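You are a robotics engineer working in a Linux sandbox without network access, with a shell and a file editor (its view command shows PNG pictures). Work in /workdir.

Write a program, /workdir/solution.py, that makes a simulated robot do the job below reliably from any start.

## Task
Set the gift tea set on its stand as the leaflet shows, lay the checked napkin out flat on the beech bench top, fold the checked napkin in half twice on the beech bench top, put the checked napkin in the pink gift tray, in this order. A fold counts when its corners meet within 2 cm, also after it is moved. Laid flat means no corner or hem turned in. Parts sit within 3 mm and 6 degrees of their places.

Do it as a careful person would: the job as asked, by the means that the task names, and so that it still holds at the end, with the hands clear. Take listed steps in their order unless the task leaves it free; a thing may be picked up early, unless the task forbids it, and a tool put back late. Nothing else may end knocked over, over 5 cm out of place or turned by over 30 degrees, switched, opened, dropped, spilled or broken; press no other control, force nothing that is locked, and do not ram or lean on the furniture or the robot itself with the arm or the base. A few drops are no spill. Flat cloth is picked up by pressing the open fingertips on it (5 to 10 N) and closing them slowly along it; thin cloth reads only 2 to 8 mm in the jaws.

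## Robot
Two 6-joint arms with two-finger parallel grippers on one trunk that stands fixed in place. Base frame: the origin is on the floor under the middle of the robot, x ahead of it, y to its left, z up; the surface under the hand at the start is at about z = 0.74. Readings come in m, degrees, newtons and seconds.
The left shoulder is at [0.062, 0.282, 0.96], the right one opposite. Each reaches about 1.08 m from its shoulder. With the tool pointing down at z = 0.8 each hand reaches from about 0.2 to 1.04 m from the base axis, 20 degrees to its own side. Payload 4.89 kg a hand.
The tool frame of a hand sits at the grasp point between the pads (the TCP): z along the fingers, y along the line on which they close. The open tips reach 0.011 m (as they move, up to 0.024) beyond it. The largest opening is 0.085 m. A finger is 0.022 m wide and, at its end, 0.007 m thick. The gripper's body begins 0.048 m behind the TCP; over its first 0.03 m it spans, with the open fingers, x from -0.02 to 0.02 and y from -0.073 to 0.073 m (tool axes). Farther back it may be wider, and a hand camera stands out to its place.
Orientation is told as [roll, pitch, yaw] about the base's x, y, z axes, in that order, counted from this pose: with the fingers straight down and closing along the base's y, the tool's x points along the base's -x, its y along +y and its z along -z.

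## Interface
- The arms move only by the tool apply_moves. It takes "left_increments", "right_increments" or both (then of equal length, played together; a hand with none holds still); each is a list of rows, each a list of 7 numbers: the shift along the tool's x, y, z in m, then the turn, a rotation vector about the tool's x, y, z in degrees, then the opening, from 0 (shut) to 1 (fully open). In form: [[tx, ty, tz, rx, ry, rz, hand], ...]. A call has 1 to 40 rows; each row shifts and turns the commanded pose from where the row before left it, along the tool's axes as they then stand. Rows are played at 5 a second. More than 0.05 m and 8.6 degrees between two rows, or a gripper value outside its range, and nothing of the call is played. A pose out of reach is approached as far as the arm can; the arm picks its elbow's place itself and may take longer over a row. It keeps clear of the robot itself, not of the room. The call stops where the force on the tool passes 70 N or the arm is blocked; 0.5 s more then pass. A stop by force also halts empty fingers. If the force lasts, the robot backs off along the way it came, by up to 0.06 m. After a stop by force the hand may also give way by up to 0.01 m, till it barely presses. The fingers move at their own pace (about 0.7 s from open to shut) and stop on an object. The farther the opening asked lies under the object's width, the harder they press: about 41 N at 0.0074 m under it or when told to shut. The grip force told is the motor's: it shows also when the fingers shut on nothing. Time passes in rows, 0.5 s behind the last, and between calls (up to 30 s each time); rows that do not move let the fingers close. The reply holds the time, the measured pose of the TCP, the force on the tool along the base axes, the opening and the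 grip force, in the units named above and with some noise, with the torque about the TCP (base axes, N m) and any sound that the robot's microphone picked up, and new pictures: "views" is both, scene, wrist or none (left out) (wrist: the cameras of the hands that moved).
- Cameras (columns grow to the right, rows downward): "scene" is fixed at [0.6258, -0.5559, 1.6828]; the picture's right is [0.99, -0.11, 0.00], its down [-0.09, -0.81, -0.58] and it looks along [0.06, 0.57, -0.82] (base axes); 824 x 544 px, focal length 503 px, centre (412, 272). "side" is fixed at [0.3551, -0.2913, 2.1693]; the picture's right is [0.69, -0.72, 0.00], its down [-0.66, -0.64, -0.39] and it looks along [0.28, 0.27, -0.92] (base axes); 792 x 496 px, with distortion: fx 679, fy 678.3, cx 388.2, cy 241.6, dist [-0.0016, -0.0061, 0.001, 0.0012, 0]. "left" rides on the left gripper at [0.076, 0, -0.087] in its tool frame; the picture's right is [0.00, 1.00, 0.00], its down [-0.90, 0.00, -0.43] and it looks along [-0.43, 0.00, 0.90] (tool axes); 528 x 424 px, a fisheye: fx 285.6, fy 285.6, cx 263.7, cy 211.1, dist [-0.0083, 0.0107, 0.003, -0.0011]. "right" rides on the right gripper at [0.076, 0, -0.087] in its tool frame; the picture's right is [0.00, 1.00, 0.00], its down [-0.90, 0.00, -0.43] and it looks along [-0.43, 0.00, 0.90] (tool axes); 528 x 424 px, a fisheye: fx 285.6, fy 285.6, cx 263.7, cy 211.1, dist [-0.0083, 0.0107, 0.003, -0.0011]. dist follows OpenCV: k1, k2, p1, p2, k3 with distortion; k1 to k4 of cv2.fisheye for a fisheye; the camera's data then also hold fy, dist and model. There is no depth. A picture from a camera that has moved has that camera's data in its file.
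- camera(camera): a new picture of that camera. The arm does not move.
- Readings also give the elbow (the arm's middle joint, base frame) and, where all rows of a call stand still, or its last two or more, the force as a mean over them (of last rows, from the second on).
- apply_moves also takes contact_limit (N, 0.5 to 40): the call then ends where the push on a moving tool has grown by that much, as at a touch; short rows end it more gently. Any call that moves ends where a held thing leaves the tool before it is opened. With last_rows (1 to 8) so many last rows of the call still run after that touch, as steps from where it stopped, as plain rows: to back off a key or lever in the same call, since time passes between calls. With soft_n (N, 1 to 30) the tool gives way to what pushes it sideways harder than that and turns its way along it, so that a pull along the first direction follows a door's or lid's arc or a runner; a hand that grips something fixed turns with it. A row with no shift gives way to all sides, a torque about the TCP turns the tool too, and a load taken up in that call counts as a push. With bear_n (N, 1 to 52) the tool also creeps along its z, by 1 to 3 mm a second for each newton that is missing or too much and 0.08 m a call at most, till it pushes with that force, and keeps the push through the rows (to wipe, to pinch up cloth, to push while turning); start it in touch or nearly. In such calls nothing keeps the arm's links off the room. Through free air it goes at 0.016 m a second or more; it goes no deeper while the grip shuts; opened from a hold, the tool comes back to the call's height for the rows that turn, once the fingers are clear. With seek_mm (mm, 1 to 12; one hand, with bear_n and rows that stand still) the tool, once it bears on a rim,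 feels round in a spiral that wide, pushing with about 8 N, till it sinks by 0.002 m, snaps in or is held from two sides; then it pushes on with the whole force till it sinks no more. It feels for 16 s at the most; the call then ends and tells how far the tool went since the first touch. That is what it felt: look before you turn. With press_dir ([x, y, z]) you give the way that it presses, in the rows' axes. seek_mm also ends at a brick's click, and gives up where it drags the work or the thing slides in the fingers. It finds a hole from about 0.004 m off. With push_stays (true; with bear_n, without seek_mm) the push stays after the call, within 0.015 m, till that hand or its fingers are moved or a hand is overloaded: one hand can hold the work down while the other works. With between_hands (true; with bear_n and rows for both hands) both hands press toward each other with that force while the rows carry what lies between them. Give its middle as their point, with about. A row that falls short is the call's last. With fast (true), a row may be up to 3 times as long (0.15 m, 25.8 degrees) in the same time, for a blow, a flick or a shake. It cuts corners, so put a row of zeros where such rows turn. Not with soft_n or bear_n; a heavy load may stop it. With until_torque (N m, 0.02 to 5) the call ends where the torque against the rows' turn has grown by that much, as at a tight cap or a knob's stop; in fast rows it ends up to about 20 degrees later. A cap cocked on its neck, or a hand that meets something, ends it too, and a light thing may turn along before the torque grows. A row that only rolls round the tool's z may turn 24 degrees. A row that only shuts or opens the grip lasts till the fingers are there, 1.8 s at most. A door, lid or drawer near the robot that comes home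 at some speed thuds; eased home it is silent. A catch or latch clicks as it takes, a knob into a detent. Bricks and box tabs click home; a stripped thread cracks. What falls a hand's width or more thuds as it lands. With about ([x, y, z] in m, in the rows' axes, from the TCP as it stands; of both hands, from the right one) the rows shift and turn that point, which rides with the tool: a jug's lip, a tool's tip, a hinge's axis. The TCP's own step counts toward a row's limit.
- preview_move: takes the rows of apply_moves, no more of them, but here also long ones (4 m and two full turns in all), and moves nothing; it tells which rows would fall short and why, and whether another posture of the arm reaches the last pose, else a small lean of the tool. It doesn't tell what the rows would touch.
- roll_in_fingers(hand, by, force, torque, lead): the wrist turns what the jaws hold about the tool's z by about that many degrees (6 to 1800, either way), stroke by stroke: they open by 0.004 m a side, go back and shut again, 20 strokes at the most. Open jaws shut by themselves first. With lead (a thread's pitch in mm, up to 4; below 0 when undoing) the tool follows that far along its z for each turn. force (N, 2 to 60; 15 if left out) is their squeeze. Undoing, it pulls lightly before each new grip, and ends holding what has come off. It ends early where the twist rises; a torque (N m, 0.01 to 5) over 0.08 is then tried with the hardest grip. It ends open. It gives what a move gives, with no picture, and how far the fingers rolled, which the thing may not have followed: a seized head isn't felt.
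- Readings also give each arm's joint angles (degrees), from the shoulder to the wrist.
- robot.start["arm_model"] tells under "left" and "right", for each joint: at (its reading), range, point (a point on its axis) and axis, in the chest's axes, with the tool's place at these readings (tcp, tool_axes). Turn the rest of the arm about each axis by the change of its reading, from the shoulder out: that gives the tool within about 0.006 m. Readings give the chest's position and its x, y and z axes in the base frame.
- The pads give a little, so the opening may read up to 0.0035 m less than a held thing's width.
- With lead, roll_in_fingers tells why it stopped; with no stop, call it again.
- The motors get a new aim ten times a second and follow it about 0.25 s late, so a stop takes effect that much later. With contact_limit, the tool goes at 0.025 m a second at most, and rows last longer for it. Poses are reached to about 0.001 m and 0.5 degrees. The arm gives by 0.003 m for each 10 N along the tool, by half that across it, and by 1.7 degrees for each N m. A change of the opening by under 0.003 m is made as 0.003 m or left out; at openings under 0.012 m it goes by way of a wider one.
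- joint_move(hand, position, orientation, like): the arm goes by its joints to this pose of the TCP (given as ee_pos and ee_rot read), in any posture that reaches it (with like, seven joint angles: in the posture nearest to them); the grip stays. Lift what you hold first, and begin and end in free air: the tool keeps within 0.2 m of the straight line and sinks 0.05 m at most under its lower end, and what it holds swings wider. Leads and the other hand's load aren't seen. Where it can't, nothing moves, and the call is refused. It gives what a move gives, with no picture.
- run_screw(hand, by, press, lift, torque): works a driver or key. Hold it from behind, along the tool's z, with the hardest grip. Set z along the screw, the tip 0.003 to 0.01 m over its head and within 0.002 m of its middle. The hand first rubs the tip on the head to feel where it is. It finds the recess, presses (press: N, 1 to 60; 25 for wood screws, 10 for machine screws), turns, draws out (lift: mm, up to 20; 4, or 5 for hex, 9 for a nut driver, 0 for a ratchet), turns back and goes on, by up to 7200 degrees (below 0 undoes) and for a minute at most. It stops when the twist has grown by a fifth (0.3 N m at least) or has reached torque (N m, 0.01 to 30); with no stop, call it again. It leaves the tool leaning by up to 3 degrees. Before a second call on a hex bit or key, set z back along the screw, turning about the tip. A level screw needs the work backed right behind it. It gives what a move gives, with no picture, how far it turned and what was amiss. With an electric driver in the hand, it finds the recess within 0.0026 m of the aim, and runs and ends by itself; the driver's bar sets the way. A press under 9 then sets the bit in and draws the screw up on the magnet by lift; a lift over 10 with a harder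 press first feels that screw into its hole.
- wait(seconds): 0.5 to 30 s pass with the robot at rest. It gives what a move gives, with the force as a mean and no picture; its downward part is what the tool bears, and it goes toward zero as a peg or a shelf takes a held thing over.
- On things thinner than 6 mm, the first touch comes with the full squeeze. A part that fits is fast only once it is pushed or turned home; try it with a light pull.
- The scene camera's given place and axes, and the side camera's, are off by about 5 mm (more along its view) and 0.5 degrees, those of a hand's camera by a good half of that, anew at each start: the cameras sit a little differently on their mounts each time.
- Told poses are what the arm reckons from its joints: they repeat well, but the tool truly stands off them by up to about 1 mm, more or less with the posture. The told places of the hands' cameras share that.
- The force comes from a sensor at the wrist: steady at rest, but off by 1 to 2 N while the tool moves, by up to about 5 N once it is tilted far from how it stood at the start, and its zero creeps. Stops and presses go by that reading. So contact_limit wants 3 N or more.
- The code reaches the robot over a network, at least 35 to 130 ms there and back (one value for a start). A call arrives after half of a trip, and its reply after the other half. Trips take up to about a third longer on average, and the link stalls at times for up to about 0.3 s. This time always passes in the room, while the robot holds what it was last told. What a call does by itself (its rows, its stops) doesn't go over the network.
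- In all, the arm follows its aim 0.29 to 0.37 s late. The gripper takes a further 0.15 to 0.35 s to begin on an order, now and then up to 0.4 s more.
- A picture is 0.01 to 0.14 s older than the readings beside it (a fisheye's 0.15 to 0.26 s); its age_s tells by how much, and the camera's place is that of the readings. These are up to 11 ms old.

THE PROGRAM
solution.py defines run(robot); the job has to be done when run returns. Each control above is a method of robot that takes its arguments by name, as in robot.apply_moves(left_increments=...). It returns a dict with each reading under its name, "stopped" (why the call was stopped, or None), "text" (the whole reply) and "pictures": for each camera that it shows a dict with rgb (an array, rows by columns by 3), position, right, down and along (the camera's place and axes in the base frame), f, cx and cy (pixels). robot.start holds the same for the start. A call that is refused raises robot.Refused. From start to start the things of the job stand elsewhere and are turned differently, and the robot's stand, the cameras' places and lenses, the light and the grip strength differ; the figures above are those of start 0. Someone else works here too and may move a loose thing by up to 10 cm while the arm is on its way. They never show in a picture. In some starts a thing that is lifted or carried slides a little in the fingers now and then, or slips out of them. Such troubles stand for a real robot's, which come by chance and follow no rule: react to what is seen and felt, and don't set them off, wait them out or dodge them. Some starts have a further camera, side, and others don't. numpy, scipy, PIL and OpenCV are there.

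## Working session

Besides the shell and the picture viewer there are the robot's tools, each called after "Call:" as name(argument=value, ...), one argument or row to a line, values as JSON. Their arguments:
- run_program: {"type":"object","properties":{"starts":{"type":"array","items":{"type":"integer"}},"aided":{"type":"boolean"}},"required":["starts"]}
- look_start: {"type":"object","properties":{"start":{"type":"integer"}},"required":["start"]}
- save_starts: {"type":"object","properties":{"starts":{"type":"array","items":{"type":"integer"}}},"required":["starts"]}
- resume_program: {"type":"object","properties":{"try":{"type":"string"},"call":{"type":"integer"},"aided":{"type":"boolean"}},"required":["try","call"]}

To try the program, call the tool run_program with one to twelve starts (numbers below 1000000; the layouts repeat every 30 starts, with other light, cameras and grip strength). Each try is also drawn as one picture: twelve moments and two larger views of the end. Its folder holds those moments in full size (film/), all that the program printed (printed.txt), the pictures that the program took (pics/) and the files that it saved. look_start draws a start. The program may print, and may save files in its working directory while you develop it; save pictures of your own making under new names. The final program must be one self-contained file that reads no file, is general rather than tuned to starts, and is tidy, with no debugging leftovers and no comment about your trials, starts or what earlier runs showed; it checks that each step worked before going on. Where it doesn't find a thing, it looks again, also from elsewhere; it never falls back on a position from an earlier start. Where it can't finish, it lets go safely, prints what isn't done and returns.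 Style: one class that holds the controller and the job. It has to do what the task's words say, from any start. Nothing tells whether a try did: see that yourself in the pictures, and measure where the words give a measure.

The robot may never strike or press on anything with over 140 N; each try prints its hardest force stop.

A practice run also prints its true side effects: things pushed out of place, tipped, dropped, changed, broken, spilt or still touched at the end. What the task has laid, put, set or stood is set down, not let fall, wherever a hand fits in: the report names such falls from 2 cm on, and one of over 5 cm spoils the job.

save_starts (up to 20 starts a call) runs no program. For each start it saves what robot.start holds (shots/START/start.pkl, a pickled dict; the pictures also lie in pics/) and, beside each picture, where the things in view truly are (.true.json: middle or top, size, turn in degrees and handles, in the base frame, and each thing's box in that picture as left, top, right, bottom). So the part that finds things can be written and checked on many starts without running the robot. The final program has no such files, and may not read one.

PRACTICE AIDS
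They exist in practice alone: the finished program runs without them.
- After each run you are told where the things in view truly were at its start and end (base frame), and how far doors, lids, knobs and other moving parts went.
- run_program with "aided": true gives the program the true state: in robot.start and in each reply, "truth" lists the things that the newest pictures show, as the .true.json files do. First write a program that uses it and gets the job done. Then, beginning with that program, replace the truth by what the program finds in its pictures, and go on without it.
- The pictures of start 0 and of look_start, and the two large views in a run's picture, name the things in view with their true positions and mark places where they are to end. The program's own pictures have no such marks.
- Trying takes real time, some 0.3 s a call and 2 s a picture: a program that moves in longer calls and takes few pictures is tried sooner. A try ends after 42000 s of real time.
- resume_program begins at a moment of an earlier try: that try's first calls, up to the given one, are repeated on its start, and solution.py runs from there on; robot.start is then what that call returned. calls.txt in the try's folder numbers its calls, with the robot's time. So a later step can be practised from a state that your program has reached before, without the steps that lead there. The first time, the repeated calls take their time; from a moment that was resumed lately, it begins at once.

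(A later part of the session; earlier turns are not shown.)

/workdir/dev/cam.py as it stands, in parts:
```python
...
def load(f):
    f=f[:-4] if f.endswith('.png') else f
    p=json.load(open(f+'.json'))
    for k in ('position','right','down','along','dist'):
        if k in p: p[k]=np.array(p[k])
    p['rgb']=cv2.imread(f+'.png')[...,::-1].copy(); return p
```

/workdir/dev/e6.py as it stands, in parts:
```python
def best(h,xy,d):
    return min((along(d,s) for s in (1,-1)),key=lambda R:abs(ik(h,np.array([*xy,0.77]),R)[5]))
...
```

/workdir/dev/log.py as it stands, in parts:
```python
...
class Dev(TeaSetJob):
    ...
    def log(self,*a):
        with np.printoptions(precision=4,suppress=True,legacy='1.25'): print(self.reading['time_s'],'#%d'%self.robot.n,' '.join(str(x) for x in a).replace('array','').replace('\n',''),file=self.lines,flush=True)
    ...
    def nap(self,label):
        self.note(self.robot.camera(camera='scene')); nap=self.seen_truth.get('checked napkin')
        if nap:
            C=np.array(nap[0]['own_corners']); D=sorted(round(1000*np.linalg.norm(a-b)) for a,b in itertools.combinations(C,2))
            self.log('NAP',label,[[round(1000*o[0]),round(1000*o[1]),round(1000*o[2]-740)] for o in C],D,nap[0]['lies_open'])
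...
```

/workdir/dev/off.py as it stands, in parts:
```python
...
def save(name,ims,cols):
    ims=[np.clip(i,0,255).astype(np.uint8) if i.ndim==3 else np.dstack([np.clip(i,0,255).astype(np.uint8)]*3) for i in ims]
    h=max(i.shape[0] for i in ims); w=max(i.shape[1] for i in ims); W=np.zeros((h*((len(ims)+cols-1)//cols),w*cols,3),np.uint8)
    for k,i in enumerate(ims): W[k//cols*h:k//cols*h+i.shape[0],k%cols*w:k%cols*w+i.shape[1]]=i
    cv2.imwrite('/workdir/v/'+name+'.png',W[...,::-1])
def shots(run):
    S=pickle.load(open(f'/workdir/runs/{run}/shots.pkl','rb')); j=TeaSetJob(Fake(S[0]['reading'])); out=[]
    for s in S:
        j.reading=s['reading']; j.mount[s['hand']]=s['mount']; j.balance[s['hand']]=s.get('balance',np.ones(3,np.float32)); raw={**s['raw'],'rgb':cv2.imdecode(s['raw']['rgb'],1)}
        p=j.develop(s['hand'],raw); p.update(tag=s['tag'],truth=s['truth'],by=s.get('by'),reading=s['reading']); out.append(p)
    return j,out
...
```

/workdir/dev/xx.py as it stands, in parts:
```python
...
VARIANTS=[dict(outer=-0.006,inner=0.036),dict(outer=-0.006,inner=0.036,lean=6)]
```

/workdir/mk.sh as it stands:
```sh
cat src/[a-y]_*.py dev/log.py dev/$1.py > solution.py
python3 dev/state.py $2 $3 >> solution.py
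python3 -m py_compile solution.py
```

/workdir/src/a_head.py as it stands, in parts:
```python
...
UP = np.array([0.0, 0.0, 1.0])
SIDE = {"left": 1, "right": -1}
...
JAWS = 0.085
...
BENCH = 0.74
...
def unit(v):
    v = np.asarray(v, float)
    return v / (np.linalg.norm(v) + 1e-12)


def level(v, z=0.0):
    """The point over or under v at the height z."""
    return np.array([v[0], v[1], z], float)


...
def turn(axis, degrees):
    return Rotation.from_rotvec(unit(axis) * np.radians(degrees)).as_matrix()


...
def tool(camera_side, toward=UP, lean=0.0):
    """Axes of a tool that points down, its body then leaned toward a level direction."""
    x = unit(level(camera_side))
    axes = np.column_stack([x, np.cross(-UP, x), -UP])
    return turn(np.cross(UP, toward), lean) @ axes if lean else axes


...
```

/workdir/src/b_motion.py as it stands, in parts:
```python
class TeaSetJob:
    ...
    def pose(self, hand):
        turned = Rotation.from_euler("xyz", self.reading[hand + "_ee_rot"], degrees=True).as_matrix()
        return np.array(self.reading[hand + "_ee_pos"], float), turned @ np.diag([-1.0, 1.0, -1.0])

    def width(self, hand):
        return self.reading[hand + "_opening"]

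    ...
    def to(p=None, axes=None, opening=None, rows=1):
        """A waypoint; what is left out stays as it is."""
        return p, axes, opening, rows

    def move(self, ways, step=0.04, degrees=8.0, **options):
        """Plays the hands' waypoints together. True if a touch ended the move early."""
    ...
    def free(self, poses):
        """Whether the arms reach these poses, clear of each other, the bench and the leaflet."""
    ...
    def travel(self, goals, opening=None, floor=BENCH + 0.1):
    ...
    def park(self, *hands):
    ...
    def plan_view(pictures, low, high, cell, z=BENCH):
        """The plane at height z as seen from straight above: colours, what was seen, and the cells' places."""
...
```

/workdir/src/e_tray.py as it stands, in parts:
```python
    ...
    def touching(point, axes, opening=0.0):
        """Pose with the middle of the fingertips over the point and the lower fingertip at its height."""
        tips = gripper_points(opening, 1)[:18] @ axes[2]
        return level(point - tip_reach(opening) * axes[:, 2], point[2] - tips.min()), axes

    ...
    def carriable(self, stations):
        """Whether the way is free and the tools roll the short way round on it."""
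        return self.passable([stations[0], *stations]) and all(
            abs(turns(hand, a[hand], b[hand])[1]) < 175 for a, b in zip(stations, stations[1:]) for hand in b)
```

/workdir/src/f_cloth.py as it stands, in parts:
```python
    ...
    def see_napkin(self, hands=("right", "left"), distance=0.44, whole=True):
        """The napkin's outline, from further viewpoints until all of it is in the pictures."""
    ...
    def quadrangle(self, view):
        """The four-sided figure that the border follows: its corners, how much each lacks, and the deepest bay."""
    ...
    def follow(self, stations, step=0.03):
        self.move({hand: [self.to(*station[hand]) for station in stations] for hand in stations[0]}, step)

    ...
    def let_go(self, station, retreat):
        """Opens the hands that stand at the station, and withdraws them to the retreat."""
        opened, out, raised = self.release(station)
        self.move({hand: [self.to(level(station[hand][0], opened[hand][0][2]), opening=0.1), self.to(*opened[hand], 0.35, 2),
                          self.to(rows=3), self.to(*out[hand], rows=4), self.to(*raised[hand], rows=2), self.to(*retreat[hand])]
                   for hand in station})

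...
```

```bash
cd /workdir && sed -n 260,500p src/f_cloth.py; cat dev/log.py dev/m4.py dev/x1.py dev/x1v.sh dev/state.py dev/off.py lg.sh
```

```text
    def spread_by_pair(self, pairs, crosswise):
        """Spreads the napkin from the ends of a hem that lies straight. False if there is none in reach.

        A hem that lies across the bench is preferred if crosswise, else one that runs away from the robot."""
        choices = []
        for rank, a, b, length in pairs:
            if np.linalg.norm(a["point"] - b["point"]) > max(0.88 * length, 0.22) and rank > pairs[0][0] - 0.9:
                for ends in (((a, 0), (b, 1)), ((b, 1), (a, 0))):
                    across = unit(ends[0][0]["point"] - ends[1][0]["point"])[1]
                    bonus = 0.15 * (ends[0][0] is a) + (0.2 if crosswise else -0.8) * abs(across) + 0.1 * across
                    choices += [(rank + bonus, dict(zip(SIDE, ends)))] * int(across > -0.4)
        for rank, ends in sorted(choices, key=lambda choice: -choice[0])[:10]:
            for both in itertools.product(*(self.pinch_ways(hand, ends[hand][0]) for hand in SIDE)):
                grips = {hand: (ends[hand][0], axes) for hand, axes in zip(SIDE, both)}
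                plan = self.plan_spread(grips, {hand: spot["hems"][leg] for hand, (spot, leg) in ends.items()})
                if plan:
                    self.log('pair',rank,[(c['tip'],round(c['quality'],2)) for c,_ in ends.values()])
                    self.pinch(grips)
                    self.spread(*plan)
                    return True
        return False

    def draw_out(self, leads, view):
        """The right hand draws the napkin along the bench by one of these corners (spot, hem) and keeps hold of it."""
        self.park("left")
        for (spot, hem), x, bearing in itertools.product(leads, (0.17, 0.24), (90, 60, 120)):
            goal = np.array([self.front + x, max(self.lane - 0.15, self.right_edge + 0.12), BENCH])
            twist = Rotation.from_rotvec(swing(hem, heading(bearing))).as_matrix()
            moved = {"tip": goal, "inward": twist @ spot["inward"]}
            taut = np.linalg.norm(view["border"] - goal, axis=1).max() > 0.31
            path = [(0.12, 0.06)] if taut else [(0.27, 0.25), (0.27, 0.38), (0.2, 0.24), (0.09, 0.09)]
            for axes in self.pinch_ways("right", spot):
                above, _, shut = self.pinch_poses(spot, axes)
                end = tool(twist @ axes[:, 0])
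                stations = [(shut[0] + 0.05 * UP, axes), *(self.touching(goal + [0, y, z], end) for y, z in path),
                            (self.pinch_poses(moved, end)[2][0] + 0.012 * UP, end)]
                stations = [{"right": pose} for pose in stations]
                if self.carriable(stations) and self.route({"right": above}, BENCH + 0.08):
                    self.log('draw',spot['tip'],spot['quality'],taut,bearing)
                    self.pinch({"right": (spot, axes)})
                    self.follow(stations, 0.03)
                    self.napkin = goal + [0, 0.17, 0]
                    return (moved, end), twist @ hem
        raise Trouble("the napkin is out of reach")

    def spread_by_second(self, grip, hem):
        """With one corner in the right hand: the left takes the corner that trails behind it, and both spread the napkin."""
        held, choices = grip[0]["tip"] + GATHER * grip[0]["inward"], []
        for spot in self.spots(self.see_napkin(["left"], 0.38, whole=False)):
            chord = level(held - spot["point"])
            leg = min(spot["hems"], key=lambda leg: angle(leg, chord))
            if 0.17 < np.linalg.norm(chord) < 0.31:
                choices.append((spot["quality"] - 10 * abs(np.linalg.norm(chord) - 0.27) - angle(leg, chord) / 60, spot, leg))
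        for rank, spot, leg in sorted(choices, key=lambda choice: -choice[0])[:4]:
            for axes in self.pinch_ways("left", spot):
                plan = self.plan_spread({"left": (spot, axes), "right": grip}, {"left": leg, "right": hem})
                if plan and self.route({"left": self.pinch_poses(spot, axes)[0]}, BENCH + 0.08):
                    self.log('second',rank,spot['tip'],spot['quality'])
                    self.pinch({"left": (spot, axes)})
                    self.spread(*plan)
                    return
        raise Trouble("no second corner is in reach")

    def settle(self, corner, inward, turned=0.0):
        """Strokes a curled corner outward with the open fingers, then bends its crease back with half a pinch."""
        opening, ways = 0.034 / JAWS, []
        for hand, side, lean in itertools.product(SIDE, (1, -1), (0, 20, -20)):
            axes = tool(side * np.cross(UP, inward), np.cross(UP, inward), lean)
            poses = [self.touching(level(corner + (0.017 + d) * inward, BENCH + z), axes, opening)
                     for d, z in ((0.03 + 2 * turned, 0.04), (0.03 + 2 * turned, 0.005), (0.01, 0.005))]
            if all(reach(hand, *pose) for pose in poses) and self.clear({hand: poses[2]}, opening):
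                ways.append((self.effort(hand, poses[0]) + 5 * abs(lean), hand, poses))
        if not ways:
            raise Trouble("a corner of the napkin is out of reach")
        _, hand, poses = min(ways, key=lambda way: way[0])
        self.travel({hand: poses[0]}, opening, BENCH + 0.05)
        self.go(hand, self.to(*poses[1], rows=3), self.to(*poses[2]), step=0.008)
        self.go(hand, self.to(rows=5), self.to(self.pose(hand)[0] + 0.0055 * inward, opening=opening - 0.011 / JAWS, rows=2),
                self.to(rows=3), bear_n=7)
        self.go(hand, self.to(self.pose(hand)[0] + 0.04 * UP, rows=4))

    def settle_corners(self, shape, which):
        points = shape["points"]
        for i in which:
            self.settle(points[i], self.corner_of(points, i)["inward"], min(shape["lack"][i], 0.04))

    @staticmethod
    def corner_of(points, i):
        return {"tip": points[i], "inward": unit(unit(points[i - 1] - points[i]) + unit(points[(i + 1) % 4] - points[i]))}

    def lay_out(self, attempts=16):
        """Gets the napkin to lie flat, and returns its four corners."""
        strokes, stalled, best = 0, 0, 0.0
        for attempt in range(attempts):
            try:
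                view = self.see_napkin()
                shape, slack = self.quadrangle(view), 0.0005 * attempt
                self.log('area',round(view['area']/0.09,3),shape and (shape['lack'],round(shape['bay'],4),shape['sides']))
                if (shape and shape["bay"] < 0.008 + slack and np.abs(shape["sides"] - NAPKIN).max() < 0.011 + slack
                        and shape["lack"].max() < 0.042):
                    curled = shape["lack"] > 0.014 + slack * (strokes > 1)
                    if strokes == 0:
                        curled |= shape["points"][:, 0] > shape["points"][:, 0].mean()
                    if not curled.any():
                        return shape["points"]
                    if strokes < 3:
                        strokes += 1
                        self.settle_corners(shape, np.flatnonzero(curled))
                        continue
                strokes, stalled, best = 0, 0 if view["area"] > best else stalled + 1, max(best, 1.1 * view["area"])
                spots, crumpled = self.spots(view), view["area"] < 0.06
                pairs = self.hem_pairs(view, spots)
                likely = [pair for pair in pairs if not crumpled or pair[0] > 0.1 + 0.5 * stalled]
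                if not self.spread_by_pair(likely, crumpled or stalled % 2 == 0):
                    leads = [min((a, a["hems"][0]), (b, b["hems"][1]), key=lambda lead: lead[0]["tip"][1]) for rank, a, b, _ in pairs[:3] if rank > -0.3]
                    leads += [(spot, hem) for spot in spots for hem in spot["hems"]]
                    self.spread_by_second(*self.draw_out(leads[stalled % 4:], view))
            except Trouble as trouble:
                self.log('TROUBLE',trouble,self.reading['stopped'],self.reading['text'][-200:])
                self.put_down()
        raise Trouble("the napkin could not be laid flat")

    def make_room(self):
        """Chooses the strip of bench for the napkin and slides the tray out of it."""
        ends = [place[0][1] - np.abs(turn(UP, place[1])[1, :2]) @ size[:2] for place, size in ((self.stand, STAND), (self.board, BOARD))]
        self.lane = min(ends[0] - 0.235, ends[1] - 0.22, 0.0)
        self.slide_tray(np.array([self.front + 0.565, self.right_edge + 0.135, BENCH]), 0.0)

    # ------------------------------------------------------------------ folding the napkin

    def fold_arc(self, hand, spot, axes, target, end):
        """Poses that carry a pinched corner over in an arc; the part in the fingers unrolls onto the target."""
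        a, b = spot["tip"] + GATHER * spot["inward"], target["tip"] + self.LANDING * target["inward"]
        arc = np.radians(np.linspace(0, 180, 9)[1:])
        turned = between(hand, self.pinch_poses(spot, axes)[2], self.touching(b, end), np.minimum(arc / 2.7, 1))
        return [self.touching(level(a + (b - a) * (1 - np.cos(t)) / 2, BENCH + 0.008 + 0.32 * np.linalg.norm(b - a) * np.sin(t)), pose[1])
                for t, pose in zip(arc, turned)]

    def landing_ways(self, hand, target, outer):
        """Costs and poses of a hand that leans out over the target corner with that finger (1 or -1) below."""
        out, point = -target["inward"], level(target["tip"] + self.LANDING * target["inward"], BENCH + 0.008)
        ways = [(2 * (45 - lean) + abs(tilt), self.touching(point, turn(out, tilt) @ tool(outer * np.cross(UP, out), out, lean)))
                for lean in (45, 32, 20) for tilt in (0, 15, -15, 30, -30)]
        return [(cost, pose) for cost, pose in ways
                if all(reach(hand, *station[hand]) and self.clear(station) for station in [{hand: pose}, *self.release({hand: pose})])]

    def plan_fold(self, points, edge):
        """Cost, grips and stations that carry the corners of that edge over onto the opposite ones; or None."""
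        moves = [(self.corner_of(points, a), self.corner_of(points, b % 4)) for a, b in ((edge, edge + 3), ((edge + 1) % 4, edge + 2))]
        plans = []
        for order, fingers in itertools.product((moves, moves[::-1]), itertools.product((1, -1), repeat=2)):
            starts, ends = [], []
            for hand, (spot, target), finger in zip(SIDE, order, fingers):
                starts.append([(angle(axes[:, 2], -UP), self.pinch_poses(spot, axes)[1])
                               for axes in self.pinch_ways(hand, spot, (0, 15, -15, 30, -30)) if finger * axes[:, 1] @ spot["inward"] > 0])
                ends.append(self.landing_ways(hand, target, finger))
            pairs = [sorted(((a[0] + b[0], {"left": a[1], "right": b[1]}) for a, b in itertools.product(*ways)), key=lambda pair: pair[0])
                     for ways in (starts, ends)]
            pairs = [(pair for pair in pairs[0] if self.free(pair[1])),
                     (pair for pair in pairs[1] if all(map(self.free, [pair[1], *self.release(pair[1])])))]
            pairs = [list(itertools.islice(ways, 5)) for ways in pairs]
            plans += [(a[0] + b[0], order, a[1], b[1]) for a, b in itertools.product(*pairs)]
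        for cost, order, start, end in sorted(plans, key=lambda plan: plan[0]):
            grips = {hand: (spot, start[hand][1]) for hand, (spot, _) in zip(SIDE, order)}
            arcs = [self.fold_arc(hand, *grips[hand], target, end[hand][1]) for hand, (_, target) in zip(SIDE, order)]
            stations = [dict(zip(SIDE, pair)) for pair in zip(*arcs)]
            if (all(abs(turns(hand, start[hand], end[hand])[1]) < 150 for hand in SIDE)
                    and self.carriable([start, *stations, *self.release(stations[-1]), stations[3]])):
                return cost, grips, stations
        return None

    @staticmethod
    def halved(points, edge):
        """The corners after a fold of that edge."""
        points = points.copy()
        for a, b in ((edge, edge + 3), ((edge + 1) % 4, edge + 2)):
            points[a] = (points[a] + points[b % 4]) / 2
        return points

    def choose_folds(self, points):
        """The edge to fold first so that the arms have it easiest with both folds, or None."""
        costs = {}
        for edge in range(4):
            first = self.plan_fold(points, edge)
            seconds = [self.plan_fold(self.halved(points, edge), (edge + k) % 4) for k in (1, 3)] if first else []
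            if any(seconds):
                costs[edge] = first[0] + min(second[0] for second in seconds if second)
        self.log('costs',costs)
        return min(costs, key=costs.get, default=None)

    def fold(self, points, edges):
        """Folds the handiest of these edges onto the opposite one and returns it."""
        plans = [(plan, edge) for edge in edges for plan in [self.plan_fold(points, edge)] if plan]
        if not plans:
            raise Trouble("the arms do not reach for the fold")
        (_, grips, stations), edge = min(plans, key=lambda entry: entry[0][0])
        self.pinch(grips, exact=True)
        self.follow(stations, 0.02)
        self.let_go(stations[-1], stations[3])
        self.napkin = self.halved(points, edge).mean(0)
        return edge

    LANDING = 0.032

    def fetch_tray(self, points):
        """Slides the tray as near to its own place as the napkin with these corners lets it."""
        border = np.linspace(points, np.roll(points, 1, 0), 12).reshape(-1, 3)
        aside = np.array([self.tray_home[0][0], self.right_edge + 0.125, BENCH])
        middles = np.vstack([np.linspace(self.tray_home[0], aside, 6)[1:], np.linspace(aside, self.tray[0], 20)])
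        for place in [self.tray_home] + [(middle, 0.0) for middle in middles]:
            way = zip(np.linspace(self.tray[0], place[0], 15), np.linspace(self.tray[1], place[1], 15))
            if all(box_gap(border, station, TRAY).min() > 0.03 for station in way):
                self.slide_tray(*place)
                break

    def load_tray(self, points, spine):
        """Lifts the folded napkin by the middle of that edge and lays it into the tray, open edge first."""
        middle = (points[spine] + points[(spine + 1) % 4]) / 2
        inward = unit(np.cross(UP, points[(spine + 1) % 4] - points[spine]))
        depth = 2 * (points.mean(0) - middle) @ inward
        spot, length, plans = {"tip": middle, "inward": inward}, depth - GATHER, []
        for axes, quarter in itertools.product(self.pinch_ways("right", spot, (0,)), range(4)):
            ahead = heading(self.tray[1] + 90 * quarter)
            end = tool(np.sign(axes[:, 0] @ np.cross(UP, inward)) * np.cross(UP, ahead))
            start, goal = middle + GATHER * inward, self.tray[0] + (GATHER - depth / 2) * ahead
            stations = [self.touching(level(start + d * length * inward, BENCH + z * length), axes)
                        for d, z in ((0, 0.15), (0.15, 0.55), (0.45, 0.9), (0.7, 1.7))]
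            stations += [self.touching(level(goal + d * length * ahead, BENCH + 0.008 + z * length), end)
                         for d, z in ((0.95, 1.7), (0.95, 1.05), (0.6, 0.7), (0.3, 0.3), (0.1, 0.05), (0, 0))]
            stations = [{"right": pose} for pose in stations]
            if self.carriable(stations):
                plans.append((angle(inward, ahead), axes, ahead, stations))
        if not plans:
            raise Trouble("the arm does not reach from the napkin to the tray")
        _, axes, ahead, stations = min(plans, key=lambda plan: plan[0])
        self.park("left")
        self.pinch({"right": (spot, axes)})
        self.follow(stations, 0.02)
        p = self.pose("right")[0] - 0.02 * ahead
        self.go("right", self.to(p, opening=0.04 / JAWS, rows=4), self.to(rows=3), self.to(p + 0.06 * UP, rows=4))
        self.napkin = self.tray[0]


import pickle, time, traceback, base64, sys
class Proxy:
    def __init__(s,robot,job): s.r=robot; s.j=job; s.n=0; s.start=robot.start; s.Refused=robot.Refused; s.states={}
    def __getattr__(s,name):
        f=getattr(s.r,name)
        def call(**k):
            s.states[s.n]=pickle.dumps({a:v for a,v in s.j.__dict__.items() if a not in('robot','reading','shots','truth','seen_truth','lines')})
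            r=f(**k); s.n+=1; return r
        return call
class Dev(TeaSetJob):
    def __init__(self, robot):
        super().__init__(Proxy(robot,self)); self.shots=[]; self.tag=''; self.truth={}; self.note(robot.start); self.lines=open('log.txt','w')
        if STATE:
            n,st=pickle.loads(base64.b64decode(STATE)); self.__dict__.update(st); self.robot.n=n
            if 'left_ee_pos' not in self.reading: self.reading=robot.wait(seconds=0.5); self.robot.n+=1
            self.opening={h:float(min(1,self.width(h)/JAWS)) if self.width(h)>0.004 else 0.0 for h in SIDE}
    def note(self,r):
        T={}
        for t in r.get('truth') or []: T.setdefault(t['name'],[]).append(t)
        for k,v in T.items():
            if k!='gift teacup' or len(v)>=len(self.truth.get(k,[])): self.truth[k]=v
        self.seen_truth=T
    def log(self,*a):
        with np.printoptions(precision=4,suppress=True,legacy='1.25'): print(self.reading['time_s'],'#%d'%self.robot.n,' '.join(str(x) for x in a).replace('array','').replace('\n',''),file=self.lines,flush=True)
    def shoot(self,hand):
        r=self.robot.camera(camera=hand); self.note(r); raw=dict(r['pictures'][hand])
        self.shots.append(dict(hand=hand,raw={**raw,'rgb':cv2.imencode('.png',raw['rgb'])[1]},tag=self.tag,truth=self.seen_truth,mount=self.mount[hand],balance=self.balance[hand],call=self.robot.n,reading={k:v for k,v in self.reading.items() if k not in('pictures','truth','text','arm_model')}))
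        f=sys._getframe(1); names=[]
        while f and len(names)<4: names.append(f.f_code.co_name); f=f.f_back
        self.shots[-1]['by']=names
        nap=self.seen_truth.get('checked napkin')
        self.log('shot',len(self.shots)-1,hand,'/'.join(names[:3]),([[round(1000*o[0]),round(1000*o[1]),round(1000*o[2]-740)] for o in nap[0]['own_corners']],nap[0]['lies_open']) if nap and self.tag=='cloth' else '')
        return self.develop(hand,raw)
    def nap(self,label):
        self.note(self.robot.camera(camera='scene')); nap=self.seen_truth.get('checked napkin')
        if nap:
            C=np.array(nap[0]['own_corners']); D=sorted(round(1000*np.linalg.norm(a-b)) for a,b in itertools.combinations(C,2))
            self.log('NAP',label,[[round(1000*o[0]),round(1000*o[1]),round(1000*o[2]-740)] for o in C],D,nap[0]['lies_open'])
    def finish(self):
        self.robot.states[self.robot.n]=pickle.dumps({a:v for a,v in self.__dict__.items() if a not in('robot','reading','shots','truth','seen_truth','lines')})
        pickle.dump(self.shots,open('shots.pkl','wb')); pickle.dump(self.robot.states,open('states.pkl','wb'))
def run(robot):
    j=Dev(robot)
    try: main(j)
    except Exception as e: print(repr(e)[:200]); j.log(traceback.format_exc())
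    j.finish()
def main(j):
    if not STATE: j.survey(); j.park('left'); j.make_room()
    j.tag='cloth'
    P=j.lay_out(9); j.log('flat',P); j.nap('flat')
    e=j.choose_folds(P); edges=[e]
    for n in range(2):
        e=j.fold(P,edges); j.nap('released %d'%e)
        j.see_napkin()
        for i in (e+2,e+3):
            j.settle(P[i%4],j.corner_of(P,i%4)['inward'],0.012)
        j.nap('settled')
        v=j.see_napkin(); sh=j.quadrangle(v); j.log('shape',sh); H=j.halved(P,e)
        P=np.array([sh['points'][np.linalg.norm(sh['points']-h,axis=1).argmin()] for h in H]); edges=[(e+1)%4,(e+3)%4]
    j.fetch_tray(P); j.log('tray',j.tray,j.tray_home)
    j.load_tray(P,e); j.nap('loaded'); j.see_napkin()
    j.slide_tray(*j.tray_home); j.park('left','right'); j.nap('end')
def tips(j,label,corner,inward):
    j.note(j.robot.camera(camera='scene')); nap=j.seen_truth.get('checked napkin')
    if nap:
        C=np.array(nap[0]['own_corners']); s=np.cross(UP,inward)
        j.log('TIPS',label,[(k,round(1000*(o-corner)@inward),round(1000*(o-corner)@s),round(1000*o[2]-740)) for k,o in enumerate(C) if np.linalg.norm(level(o-corner))<0.12],[j.width(h) for h in SIDE])
def trial(j,corner,inward,outer,inner,lean=0,force=7,still=1.0,rows=4):
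    half=(inner-outer)/2; op=2*half/JAWS; ways=[]
    for hand,side in itertools.product(SIDE,(1,-1)):
        axes=tool(side*np.cross(UP,inward),-inward,lean); down=j.touching(level(corner+(outer+half)*inward,BENCH+0.004),axes,op)
        if reach(hand,*down) and j.clear({hand:down}): ways.append((j.effort(hand,down),hand,down))
    _,hand,down=min(ways,key=lambda w:w[0]); j.park(OTHER[hand])
    j.log('TRIAL',hand,outer,inner,lean,force,still)
    j.travel({hand:(down[0]+0.03*UP,down[1])},op,BENCH+0.05); tips(j,'before',corner,inward)
    j.go(hand,j.to(*down,rows=3)); j.go(hand,j.to(rows=5),bear_n=force,push_stays=True); tips(j,'pressed',corner,inward)
    for g in (op*0.62,0.12):
        d=(j.opening[hand]-g)*JAWS/2*still
        j.go(hand,j.to(j.pose(hand)[0]+d*inward,opening=g,rows=rows//2),j.to(opening=0 if g==0.12 else g),bear_n=force,push_stays=g>0.12); tips(j,'closing',corner,inward)
    j.go(hand,j.to(j.pose(hand)[0]+0.04*UP+0.02*inward,rows=3)); tips(j,'lifted',corner,inward)
    j.go(hand,j.to(j.pose(hand)[0]-0.036*UP-0.02*inward,rows=3),j.to(opening=0.4),j.to(rows=3),j.to(j.pose(hand)[0]+0.02*UP))
def doubles(j):
    v=j.see_napkin(); P=j.quadrangle(v)['points']; C=np.array(j.truth['checked napkin'][0]['own_corners'])
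    return P,[i for i in range(4) if np.linalg.norm(C-P[i],axis=1).min()<0.04]
def main(j):
    j.tag='cloth'; P,D=doubles(j)
    for i,args in zip(D,VARIANTS): trial(j,P[i],j.corner_of(P,i)['inward'],**args)
# sh dev/x1v.sh RUN CALL 'VARIANTS'
cd /workdir; cp dev/x1.py dev/xx.py; echo "VARIANTS=$3" >> dev/xx.py; sh mk.sh xx $1 $2
import sys,os,pickle,base64
if len(sys.argv)<3: print('STATE=None'); sys.exit()
run,n=sys.argv[1],int(sys.argv[2])
f=f'/workdir/runs/{run}/states.pkl'
if os.path.exists(f): st=pickle.loads(pickle.load(open(f,'rb'))[n])
else:
    exec(open('/workdir/dev/off.py').read())
    j,P=shots(run); j.balance_colours(P[:4]); [j.calibrate([p for p in P[:4] if p['hand']==h]) for h in SIDE]; j.read_bench(P[:4])
    j.slide_tray=lambda m,y: setattr(j,'tray',(m,y)); j.make_room(); j.tag='cloth'; j.napkin=np.array([j.front+0.2,j.lane,BENCH])
    st={a:v for a,v in j.__dict__.items() if a not in('robot','reading','slide_tray')}
print('STATE=%r'%base64.b64encode(pickle.dumps((n,st))).decode())
import pickle,sys,glob,json
src=''.join(open(f).read() for f in sorted(glob.glob('/workdir/src/[a-y]_*.py')))
exec(compile(src,'all','exec'))
class Fake:
    def __init__(s,start): s.start=start
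def job(i): return TeaSetJob(Fake(pickle.load(open(f'/workdir/shots/{i}/start.pkl','rb'))))
def save(name,ims,cols):
    ims=[np.clip(i,0,255).astype(np.uint8) if i.ndim==3 else np.dstack([np.clip(i,0,255).astype(np.uint8)]*3) for i in ims]
    h=max(i.shape[0] for i in ims); w=max(i.shape[1] for i in ims); W=np.zeros((h*((len(ims)+cols-1)//cols),w*cols,3),np.uint8)
    for k,i in enumerate(ims): W[k//cols*h:k//cols*h+i.shape[0],k%cols*w:k%cols*w+i.shape[1]]=i
    cv2.imwrite('/workdir/v/'+name+'.png',W[...,::-1])
def shots(run):
    S=pickle.load(open(f'/workdir/runs/{run}/shots.pkl','rb')); j=TeaSetJob(Fake(S[0]['reading'])); out=[]
    for s in S:
        j.reading=s['reading']; j.mount[s['hand']]=s['mount']; j.balance[s['hand']]=s.get('balance',np.ones(3,np.float32)); raw={**s['raw'],'rgb':cv2.imdecode(s['raw']['rgb'],1)}
        p=j.develop(s['hand'],raw); p.update(tag=s['tag'],truth=s['truth'],by=s.get('by'),reading=s['reading']); out.append(p)
    return j,out
R21=['021_start%d'%i for i in (0,3,4,7,8,11,19,24,25,22)]
def target(p,D=0.165): t,A=p['tool']; return t+A@(CAMERA+D*np.array([-0.259,0,0.966]))
def crop(p,c,r=50,s=2):
    u,v=project(p,np.array(c,float)); return cv2.resize(cv2.getRectSubPix(p['rgb'],(2*r,2*r),(float(u),float(v))),None,fx=s,fy=s,interpolation=cv2.INTER_CUBIC)
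# usage: sh lg.sh RUN  -> one short line per step
python3 - "$@" <<'P'
import sys,re,glob
for f in sorted(glob.glob('/workdir/runs/%s*/log.txt'%sys.argv[1])):
    out=[]
    for l in open(f):
        w=l.split()
        if len(w)<3: continue
        n,k=w[1],w[2]
        if k=='area': out.append('%s a%.2f'%(n,float(w[3])))
        elif k in('pair','draw','second'): out.append(k)
        elif k=='TROUBLE': out.append('T('+' '.join(w[3:9])+')')
        elif k=='NAP':
            m=re.search(r'NAP ([a-z]+ ?\d?) .*\]\] \[(.*)\] ',l); out.append('\n    %s %s[%s] h%s'%(n,m[1],m[2],re.findall(r', (-?\d+)\]',l)[:4]))
        elif k=='Traceback': out.append('\n    EXC '+'>'.join(re.findall(r', in (\w+)',l)[2:])+' '+l.strip()[-60:])
    print(f.split('/')[3],' '.join(out).replace("'",''))
P
```

```bash
cd /workdir && cat > dev/x2.py <<'E'
def ridge(j,P,k,insets,opening=0.044,force=7,endlean=0,way=1,drag=1.05):
    a,b=(P[k]+P[(k+1)%4])/2,(P[(k+2)%4]+P[(k+3)%4])/2
    line=unit(b-a); spots=[a+insets[0]*line,b-insets[1]*line]; outs=[-line,line]
    L=(np.linalg.norm(P[k]-P[(k+1)%4])+np.linalg.norm(P[(k+2)%4]-P[(k+3)%4]))/4-opening/2
    ahead=way*np.cross(UP,line); best=None
    for order,la,lb,sa,sb in itertools.product((0,1),(0,10,20,30),(0,10,20,30),(1,-1),(1,-1)):
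        hs=list(SIDE)[::1-2*order]
        A={h:tool(s*o,o,l) for h,o,l,s in zip(hs,outs,(la,lb),(sa,sb))}
        S=dict(zip(hs,spots))
        down={h:j.touching(level(S[h],BENCH+0.005),A[h],opening/JAWS) for h in hs}
        if not j.free(down): continue
        st=[{h:j.touching(level(S[h]+(d-0.5)*L*ahead*(z<9),BENCH+0.008+z*L),turn(np.cross(UP,ahead),endlean*t)@A[h]) for h in hs}
            for d,z,t in ((0.5,0.3,0),(0.3,0.9,0),(-0.15,1.25,0),(-0.15,1.12,0),(0.05,0.92,0.2),(0.35,0.62,0.5),(0.7,0.27,0.9),(0.95,0.04,1),(drag,0,1))]
        cost=max(la,lb)+0.1*(la+lb)
        if (best is None or cost<best[0]) and j.carriable([down]+st): best=(cost,down,st,(order,la,lb,sa,sb))
    _,down,st,info=best; j.log('RIDGE',info,L,ahead)
    j.travel({h:(p+0.03*UP,A) for h,(p,A) in down.items()},opening/JAWS,BENCH+0.06)
    j.move({h:[j.to(*down[h],rows=3)] for h in down})
    j.move({h:[j.to(rows=4),j.to(opening=0.12,rows=5),j.to(opening=0)] for h in down},bear_n=force)
    j.move({h:[j.to(j.pose(h)[0]+0.015*UP,rows=2)] for h in down}); j.log('w',[j.width(h) for h in SIDE]); j.nap('pinched')
    j.follow(st[:4],0.02); j.nap('hanging'); j.follow(st[4:],0.015); j.nap('laid')
    if endlean>15: j.let_go(st[-1],{h:(p+0.08*UP,A) for h,(p,A) in st[-1].items()})
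    else: j.move({h:[j.to(p+0.012*ahead,opening=0.03/JAWS,rows=3),j.to(rows=3),j.to(p+0.012*ahead+0.07*UP,rows=4)] for h,(p,A) in st[-1].items()})
    j.nap('released'); j.napkin=P.mean(0)
def main(j):
    j.tag='cloth'; v=j.see_napkin(); sh=j.quadrangle(v); P=sh['points']; j.log(sh); j.nap('start')
    C=np.array(j.truth['checked napkin'][0]['own_corners'])
    k=min(range(4),key=lambda k:np.linalg.norm(C[:,None]-P[[k,(k+1)%4]],axis=-1).min(1).sum())
    j.park('left','right')
    ridge(j,P,k,(0.028,0.02),**VARIANTS)
    j.log(j.quadrangle(j.see_napkin())); j.park('left','right')
E
cat > dev/xv.sh <<'E'
# sh dev/xv.sh FILE RUN CALL 'VARIANTS'
cd /workdir; cp dev/$1.py dev/xx.py; echo "VARIANTS=$4" >> dev/xx.py; sh mk.sh xx $2 $3
E
sh dev/xv.sh x2 028_start22 122 'dict()'
```

```text
(no output)
```

Call:
resume_program(
  try="028_start22",
  call=122,
  aided=true,
)

```text
start 22: the program ran to its end; ended at 338 s after 19 calls; force stops 0; side effects: ts tray was pushed out of place; picture: runs/030_start22/film.png
truly, at the start (base frame, m): tea set stand middle [0.372, 0.241, 0.747], turned -76.0 degrees; gift teapot middle [0.591, 0.231, 0.777], turned -86.0 degrees; coiled teapot lid middle [0.597, 0.146, 0.759], turned -86.0 degrees; gift teacup middle [0.496, 0.302, 0.764], turned -134.0 degrees; gift teacup middle [0.597, 0.085, 0.764], turned 23.0 degrees; gift teacup middle [0.6, 0.3, 0.764], turned -75.0 degrees; gift teacup middle [0.467, 0.138, 0.752], turned -78.0 degrees; checked napkin middle [0.54, -0.134, 0.76], its own corners [[0.451, -0.153, 0.746], [0.564, -0.163, 0.748], [0.617, -0.162, 0.741], [0.476, -0.044, 0.741]], 26% lying open; beech bench top top [0.68, 0.095, 0.74], turned -90.0 degrees; tray top [0.445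, -0.364, 0.744], turned -109.0 degrees; board of tea things middle [0.561, 0.196, 0.746], turned -86.0 degrees; pink gift tray middle [0.445, -0.364, 0.751], turned -109.0 degrees; tea set leaflet middle [0.874, 0.099, 0.873], turned -89.0 degrees
truly, at the end (base frame, m): tea set stand middle [0.372, 0.241, 0.747], turned -76.0 degrees; gift teapot middle [0.591, 0.231, 0.777], turned -86.0 degrees; coiled teapot lid middle [0.597, 0.146, 0.759], turned -86.0 degrees; gift teacup middle [0.496, 0.302, 0.764], turned -134.0 degrees; gift teacup middle [0.597, 0.085, 0.764], turned 23.0 degrees; gift teacup middle [0.6, 0.3, 0.764], turned -75.0 degrees; gift teacup middle [0.467, 0.138, 0.752], turned -78.0 degrees; checked napkin middle [0.511, -0.066, 0.745], its own corners [[0.447, -0.017, 0.741], [0.462, -0.002, 0.741], [0.435, 0.008, 0.744], [0.433, -0.001, 0.745]], 27% lying open; beech bench top top [0.68, 0.095, 0.74], turned -90.0 degrees; tray top [0.851, -0.395, 0.744], turned -90.0 degrees; board of tea things middle [0.561, 0.196, 0.746], turned -86.0 degrees
```

```bash
cd /workdir && cut -c1-420 runs/030_start22/log.txt; ls runs/030_start22 runs/030_start22/pics | head -40
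```

```text
297.9 #124 shot 0 left look/see_napkin/main ([[628, 0, 1], [633, 5, 1], [348, 12, 4], [346, -2, 6]], 0.51)
297.9 #124 {'points': ([[ 0.3411,  0.0185,  0.742 ],       [ 0.3383, -0.1309,  0.742 ],       [ 0.6321, -0.1388,  0.742 ],       [ 0.6423,  0.0068,  0.742 ]]), 'lack': ([0.0105, 0.0026, 0.0026, 0.0116]), 'bay': 0.0020620533301320514, 'sides': ([0.1495, 0.2939, 0.1459, 0.3015])}
297.9 #125 NAP start [[628, 0, 1], [633, 5, 1], [348, 12, 4], [346, -2, 6]] [7, 14, 280, 282, 285, 287] 0.51
302.0 #126 RIDGE (0, 10, 20, 1, 1) 0.12684144535690214 [ 0.999  -0.0438  0.    ]
317.8 #130 w [0.0026, 0.0033]
317.8 #131 NAP pinched [[616, 0, 3], [615, 6, 3], [366, 13, 5], [364, -1, 7]] [6, 14, 249, 250, 251, 252] 0.45
321.1 #133 NAP hanging [[409, -17, 19], [413, 0, 32], [399, 2, 23], [398, -1, 21]] [4, 17, 19, 20, 22, 22] 0.1
325.3 #135 NAP laid [[445, -17, 1], [460, -2, 1], [432, 8, 4], [431, 0, 5]] [8, 21, 22, 28, 29, 30] 0.26
328.2 #137 NAP released [[447, -17, 1], [462, -2, 1], [435, 8, 4], [433, -1, 5]] [9, 21, 22, 28, 29, 29] 0.27
334.4 #140 shot 1 left look/see_napkin/main ([[447, -17, 1], [462, -2, 1], [435, 8, 4], [433, -1, 5]], 0.27)
334.4 #140 {'points': ([[ 0.4298,  0.0139,  0.742 ],       [ 0.4235, -0.1471,  0.742 ],       [ 0.5816, -0.1397,  0.742 ],       [ 0.5808,  0.0074,  0.742 ]]), 'lack': ([0.0091, 0.0128, 0.0082, 0.0039]), 'bay': 0.009362717512450793, 'sides': ([0.1611, 0.1583, 0.1471, 0.1512])}
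runs/030_start22:
calls.txt
film
film.png
log.txt
pics
printed.txt
shots.pkl
solution.py
states.pkl

runs/030_start22/pics:
154_left.json
154_left.png
156_left.json
156_left.png
157_scene.json
157_scene.png
164_scene.json
164_scene.png
166_scene.json
166_scene.png
168_scene.json
168_scene.png
170_scene.json
170_scene.png
173_left.json
173_left.png
```

View /workdir/runs/030_start22/film.png

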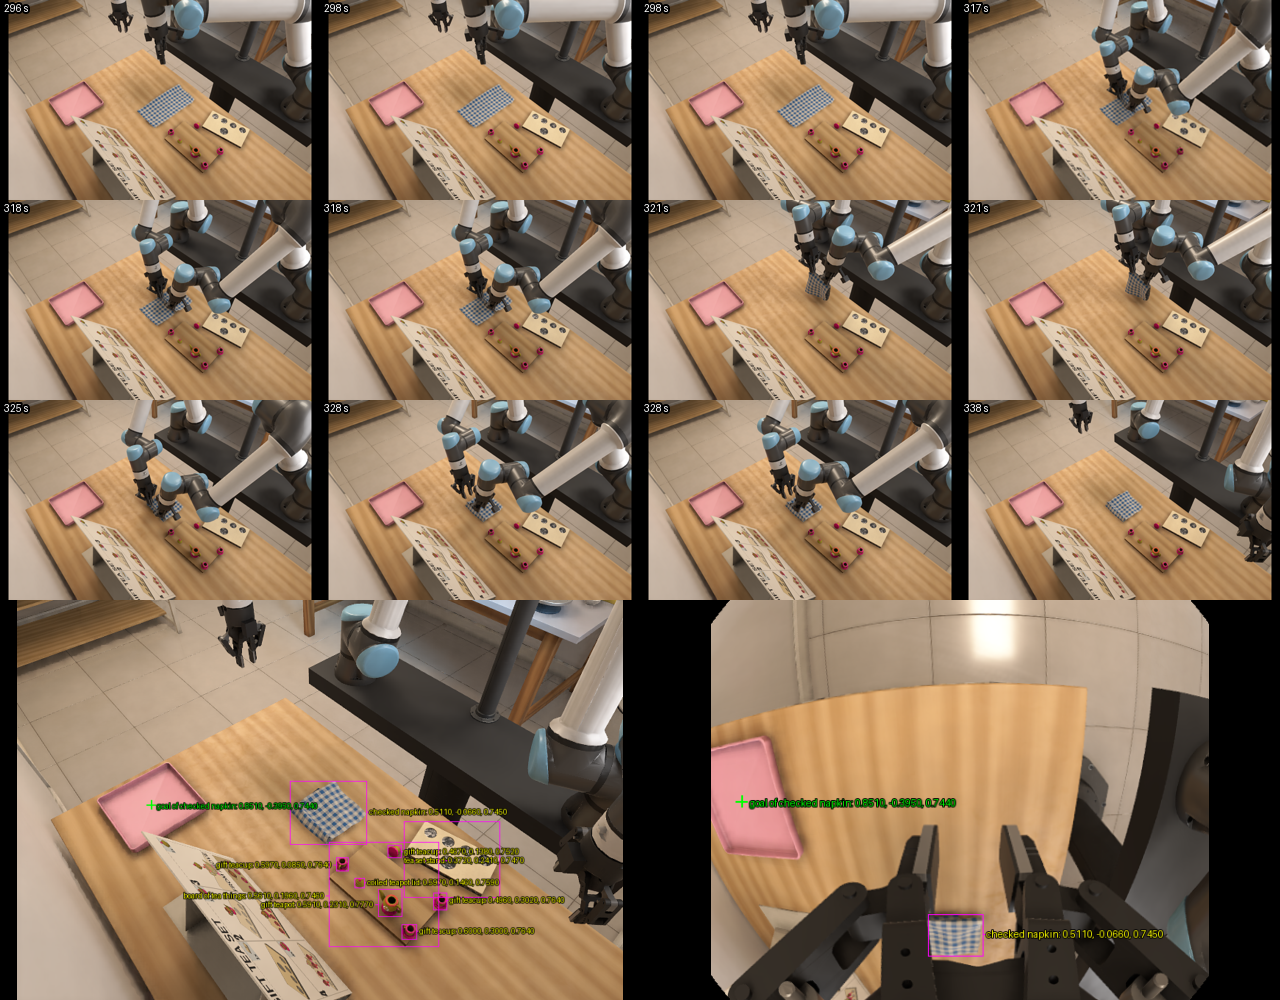

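```bash
cd /workdir && cat > dev/t_sc.py <<'E'
import sys,glob,json,cv2,numpy as np
exec(open('/workdir/dev/off.py').read())
run=sys.argv[1]; c=np.array([float(sys.argv[2]),float(sys.argv[3]),0.78]); ims=[]
for f in sorted(glob.glob(f'/workdir/runs/{run}/pics/*_scene.png')):
    J=json.load(open(f[:-3]+'json')); im=cv2.imread(f)[...,::-1]
    q=c-np.array(J['position']); u=J['cx']+J['f']*(q@J['right'])/(q@J['along']); v=J['cy']+J['f']*(q@J['down'])/(q@J['along'])
    ims.append(cv2.resize(cv2.getRectSubPix(np.ascontiguousarray(im),(170,170),(u,v)),None,fx=2.3,fy=2.3,interpolation=cv2.INTER_CUBIC))
j,P=shots(run)
for p in P:
    im,_,_=j.plan_view([p],c-0.19,c+0.19,0.001); ims.append(im[::-1,::-1]*0.9)
save('sc',ims,4)
E
python3 dev/t_sc.py 030_start22 0.49 -0.06
```

```text
(no output)
```

View /workdir/v/sc.png

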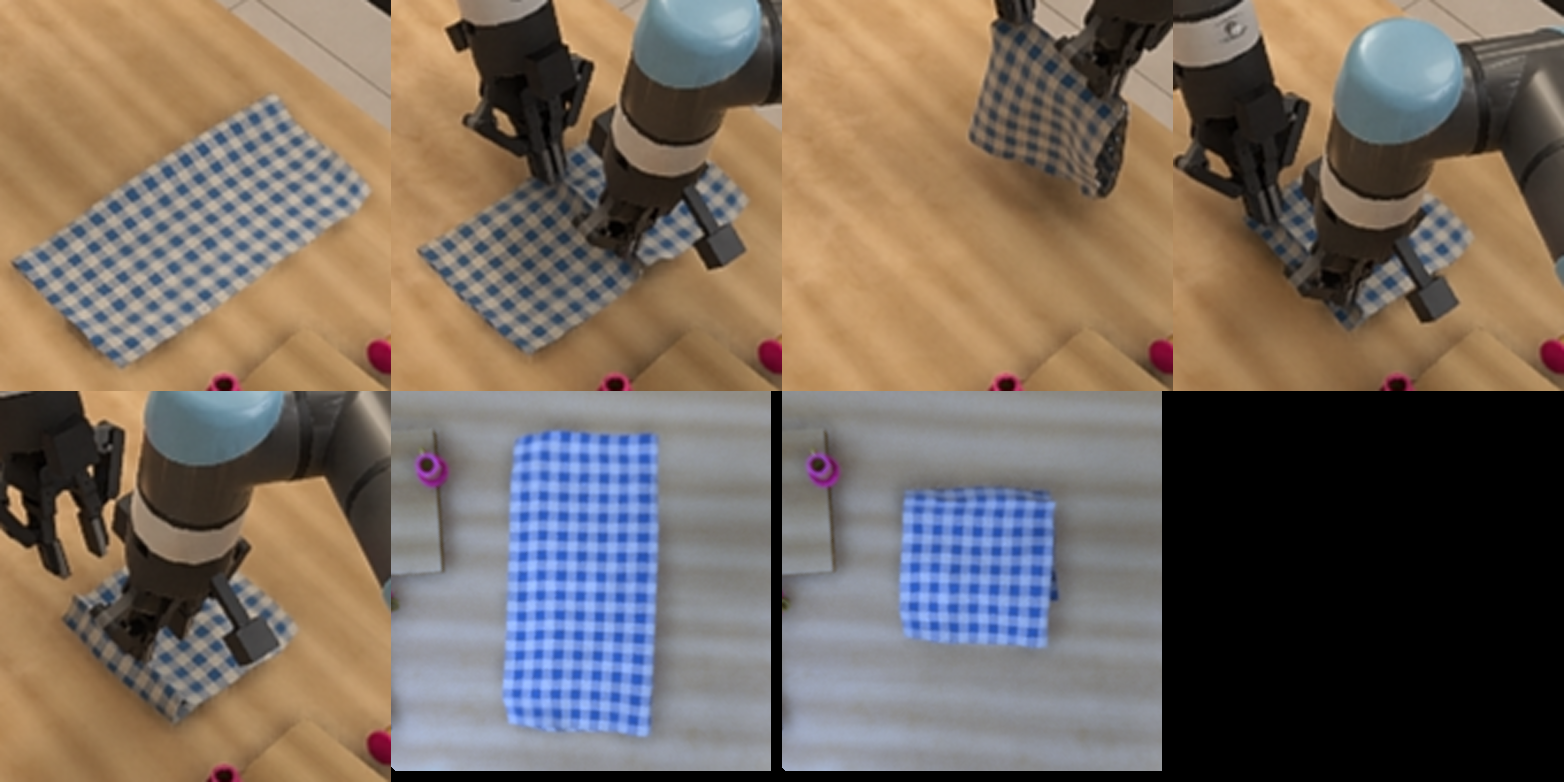

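```bash
cd /workdir && python3 - <<'E'
s=open('dev/x2.py').read()
s=s.replace("way=1,drag=1.05)","way=1,shift=0,path=((0.5,0.3,0),(0.2,0.8,0),(-0.45,1.2,0),(-0.45,1.1,0),(-0.1,0.92,0.2),(0.25,0.72,0.4),(0.6,0.42,0.7),(0.9,0.1,1),(1.05,0,1)))")
s=s.replace("((0.5,0.3,0),(0.3,0.9,0),(-0.15,1.25,0),(-0.15,1.12,0),(0.05,0.92,0.2),(0.35,0.62,0.5),(0.7,0.27,0.9),(0.95,0.04,1),(drag,0,1))]","path]")
s=s.replace("S=dict(zip(hs,spots))","S=dict(zip(hs,[p-shift*ahead for p in spots]))")
s=s.replace("j.follow(st[4:],0.015); j.nap('laid')","j.follow(st[4:6],0.015); j.nap('half'); j.follow(st[6:],0.015); j.nap('laid')")
open('dev/x2.py','w').write(s)
E
sh dev/xv.sh x2 028_start22 122 'dict()'
```

```text
(no output)
```

Call:
resume_program(
  try="028_start22",
  call=122,
  aided=true,
)

```text
start 22: the program ran to its end; ended at 340 s after 21 calls; force stops 0; side effects: ts tray was pushed out of place; picture: runs/031_start22/film.png
truly, at the start (base frame, m): tea set stand middle [0.372, 0.241, 0.747], turned -76.0 degrees; gift teapot middle [0.591, 0.231, 0.777], turned -86.0 degrees; coiled teapot lid middle [0.597, 0.146, 0.759], turned -86.0 degrees; gift teacup middle [0.496, 0.302, 0.764], turned -134.0 degrees; gift teacup middle [0.597, 0.085, 0.764], turned 23.0 degrees; gift teacup middle [0.6, 0.3, 0.764], turned -75.0 degrees; gift teacup middle [0.467, 0.138, 0.752], turned -78.0 degrees; checked napkin middle [0.54, -0.134, 0.76], its own corners [[0.451, -0.153, 0.746], [0.564, -0.163, 0.748], [0.617, -0.162, 0.741], [0.476, -0.044, 0.741]], 26% lying open; beech bench top top [0.68, 0.095, 0.74], turned -90.0 degrees; tray top [0.445, -0.364, 0.744], turned -109.0 degrees; board of tea things middle [0.561, 0.196, 0.746], turned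 -86.0 degrees; pink gift tray middle [0.445, -0.364, 0.751], turned -109.0 degrees; tea set leaflet middle [0.874, 0.099, 0.873], turned -89.0 degrees
truly, at the end (base frame, m): tea set stand middle [0.372, 0.241, 0.747], turned -76.0 degrees; gift teapot middle [0.591, 0.231, 0.777], turned -86.0 degrees; coiled teapot lid middle [0.597, 0.146, 0.759], turned -86.0 degrees; gift teacup middle [0.496, 0.302, 0.764], turned -134.0 degrees; gift teacup middle [0.597, 0.085, 0.764], turned 23.0 degrees; gift teacup middle [0.6, 0.3, 0.764], turned -75.0 degrees; gift teacup middle [0.467, 0.138, 0.752], turned -78.0 degrees; checked napkin middle [0.489, -0.077, 0.748], its own corners [[0.404, -0.037, 0.748], [0.444, 0.004, 0.742], [0.437, 0.012, 0.741], [0.399, -0.062, 0.754]], 29% lying open; beech bench top top [0.68, 0.095, 0.74], turned -90.0 degrees; tray top [0.851, -0.395, 0.744], turned -90.0 degrees; board of tea things middle [0.561, 0.196, 0.746], turned -86.0 degrees
```

```bash
cd /workdir && grep -E "NAP|RIDGE|Trace| w " runs/031_start22/log.txt | cut -c1-300;  python3 dev/t_sc.py 031_start22 0.49 -0.06
```

```text
297.9 #125 NAP start [[628, 0, 1], [633, 5, 1], [348, 12, 4], [346, -2, 6]] [7, 14, 280, 282, 285, 287] 0.51
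302.1 #126 RIDGE (0, 10, 20, 1, 1) 0.12683150813590444 [ 0.9991 -0.0435  0.    ]
317.9 #130 w [0.0023, 0.0036]
317.9 #131 NAP pinched [[612, 0, 2], [616, 4, 4], [367, 12, 3], [360, -4, 6]] [6, 18, 245, 249, 252, 256] 0.44
321.2 #133 NAP hanging [[380, -20, 1], [373, 11, 24], [341, 31, 51], [320, -49, 4]] [39, 46, 67, 81, 83, 95] 0.11
323.8 #135 NAP half [[381, -27, 1], [423, 10, 1], [415, 21, 5], [343, -54, 5]] [14, 47, 56, 59, 103, 104] 0.17
326.7 #137 NAP laid [[405, -37, 10], [445, 4, 2], [436, 8, 3], [401, -64, 10]] [10, 27, 55, 58, 80, 81] 0.27
329.6 #139 NAP released [[404, -37, 8], [444, 4, 2], [437, 12, 1], [399, -62, 14]] [11, 26, 58, 59, 81, 84] 0.29
```

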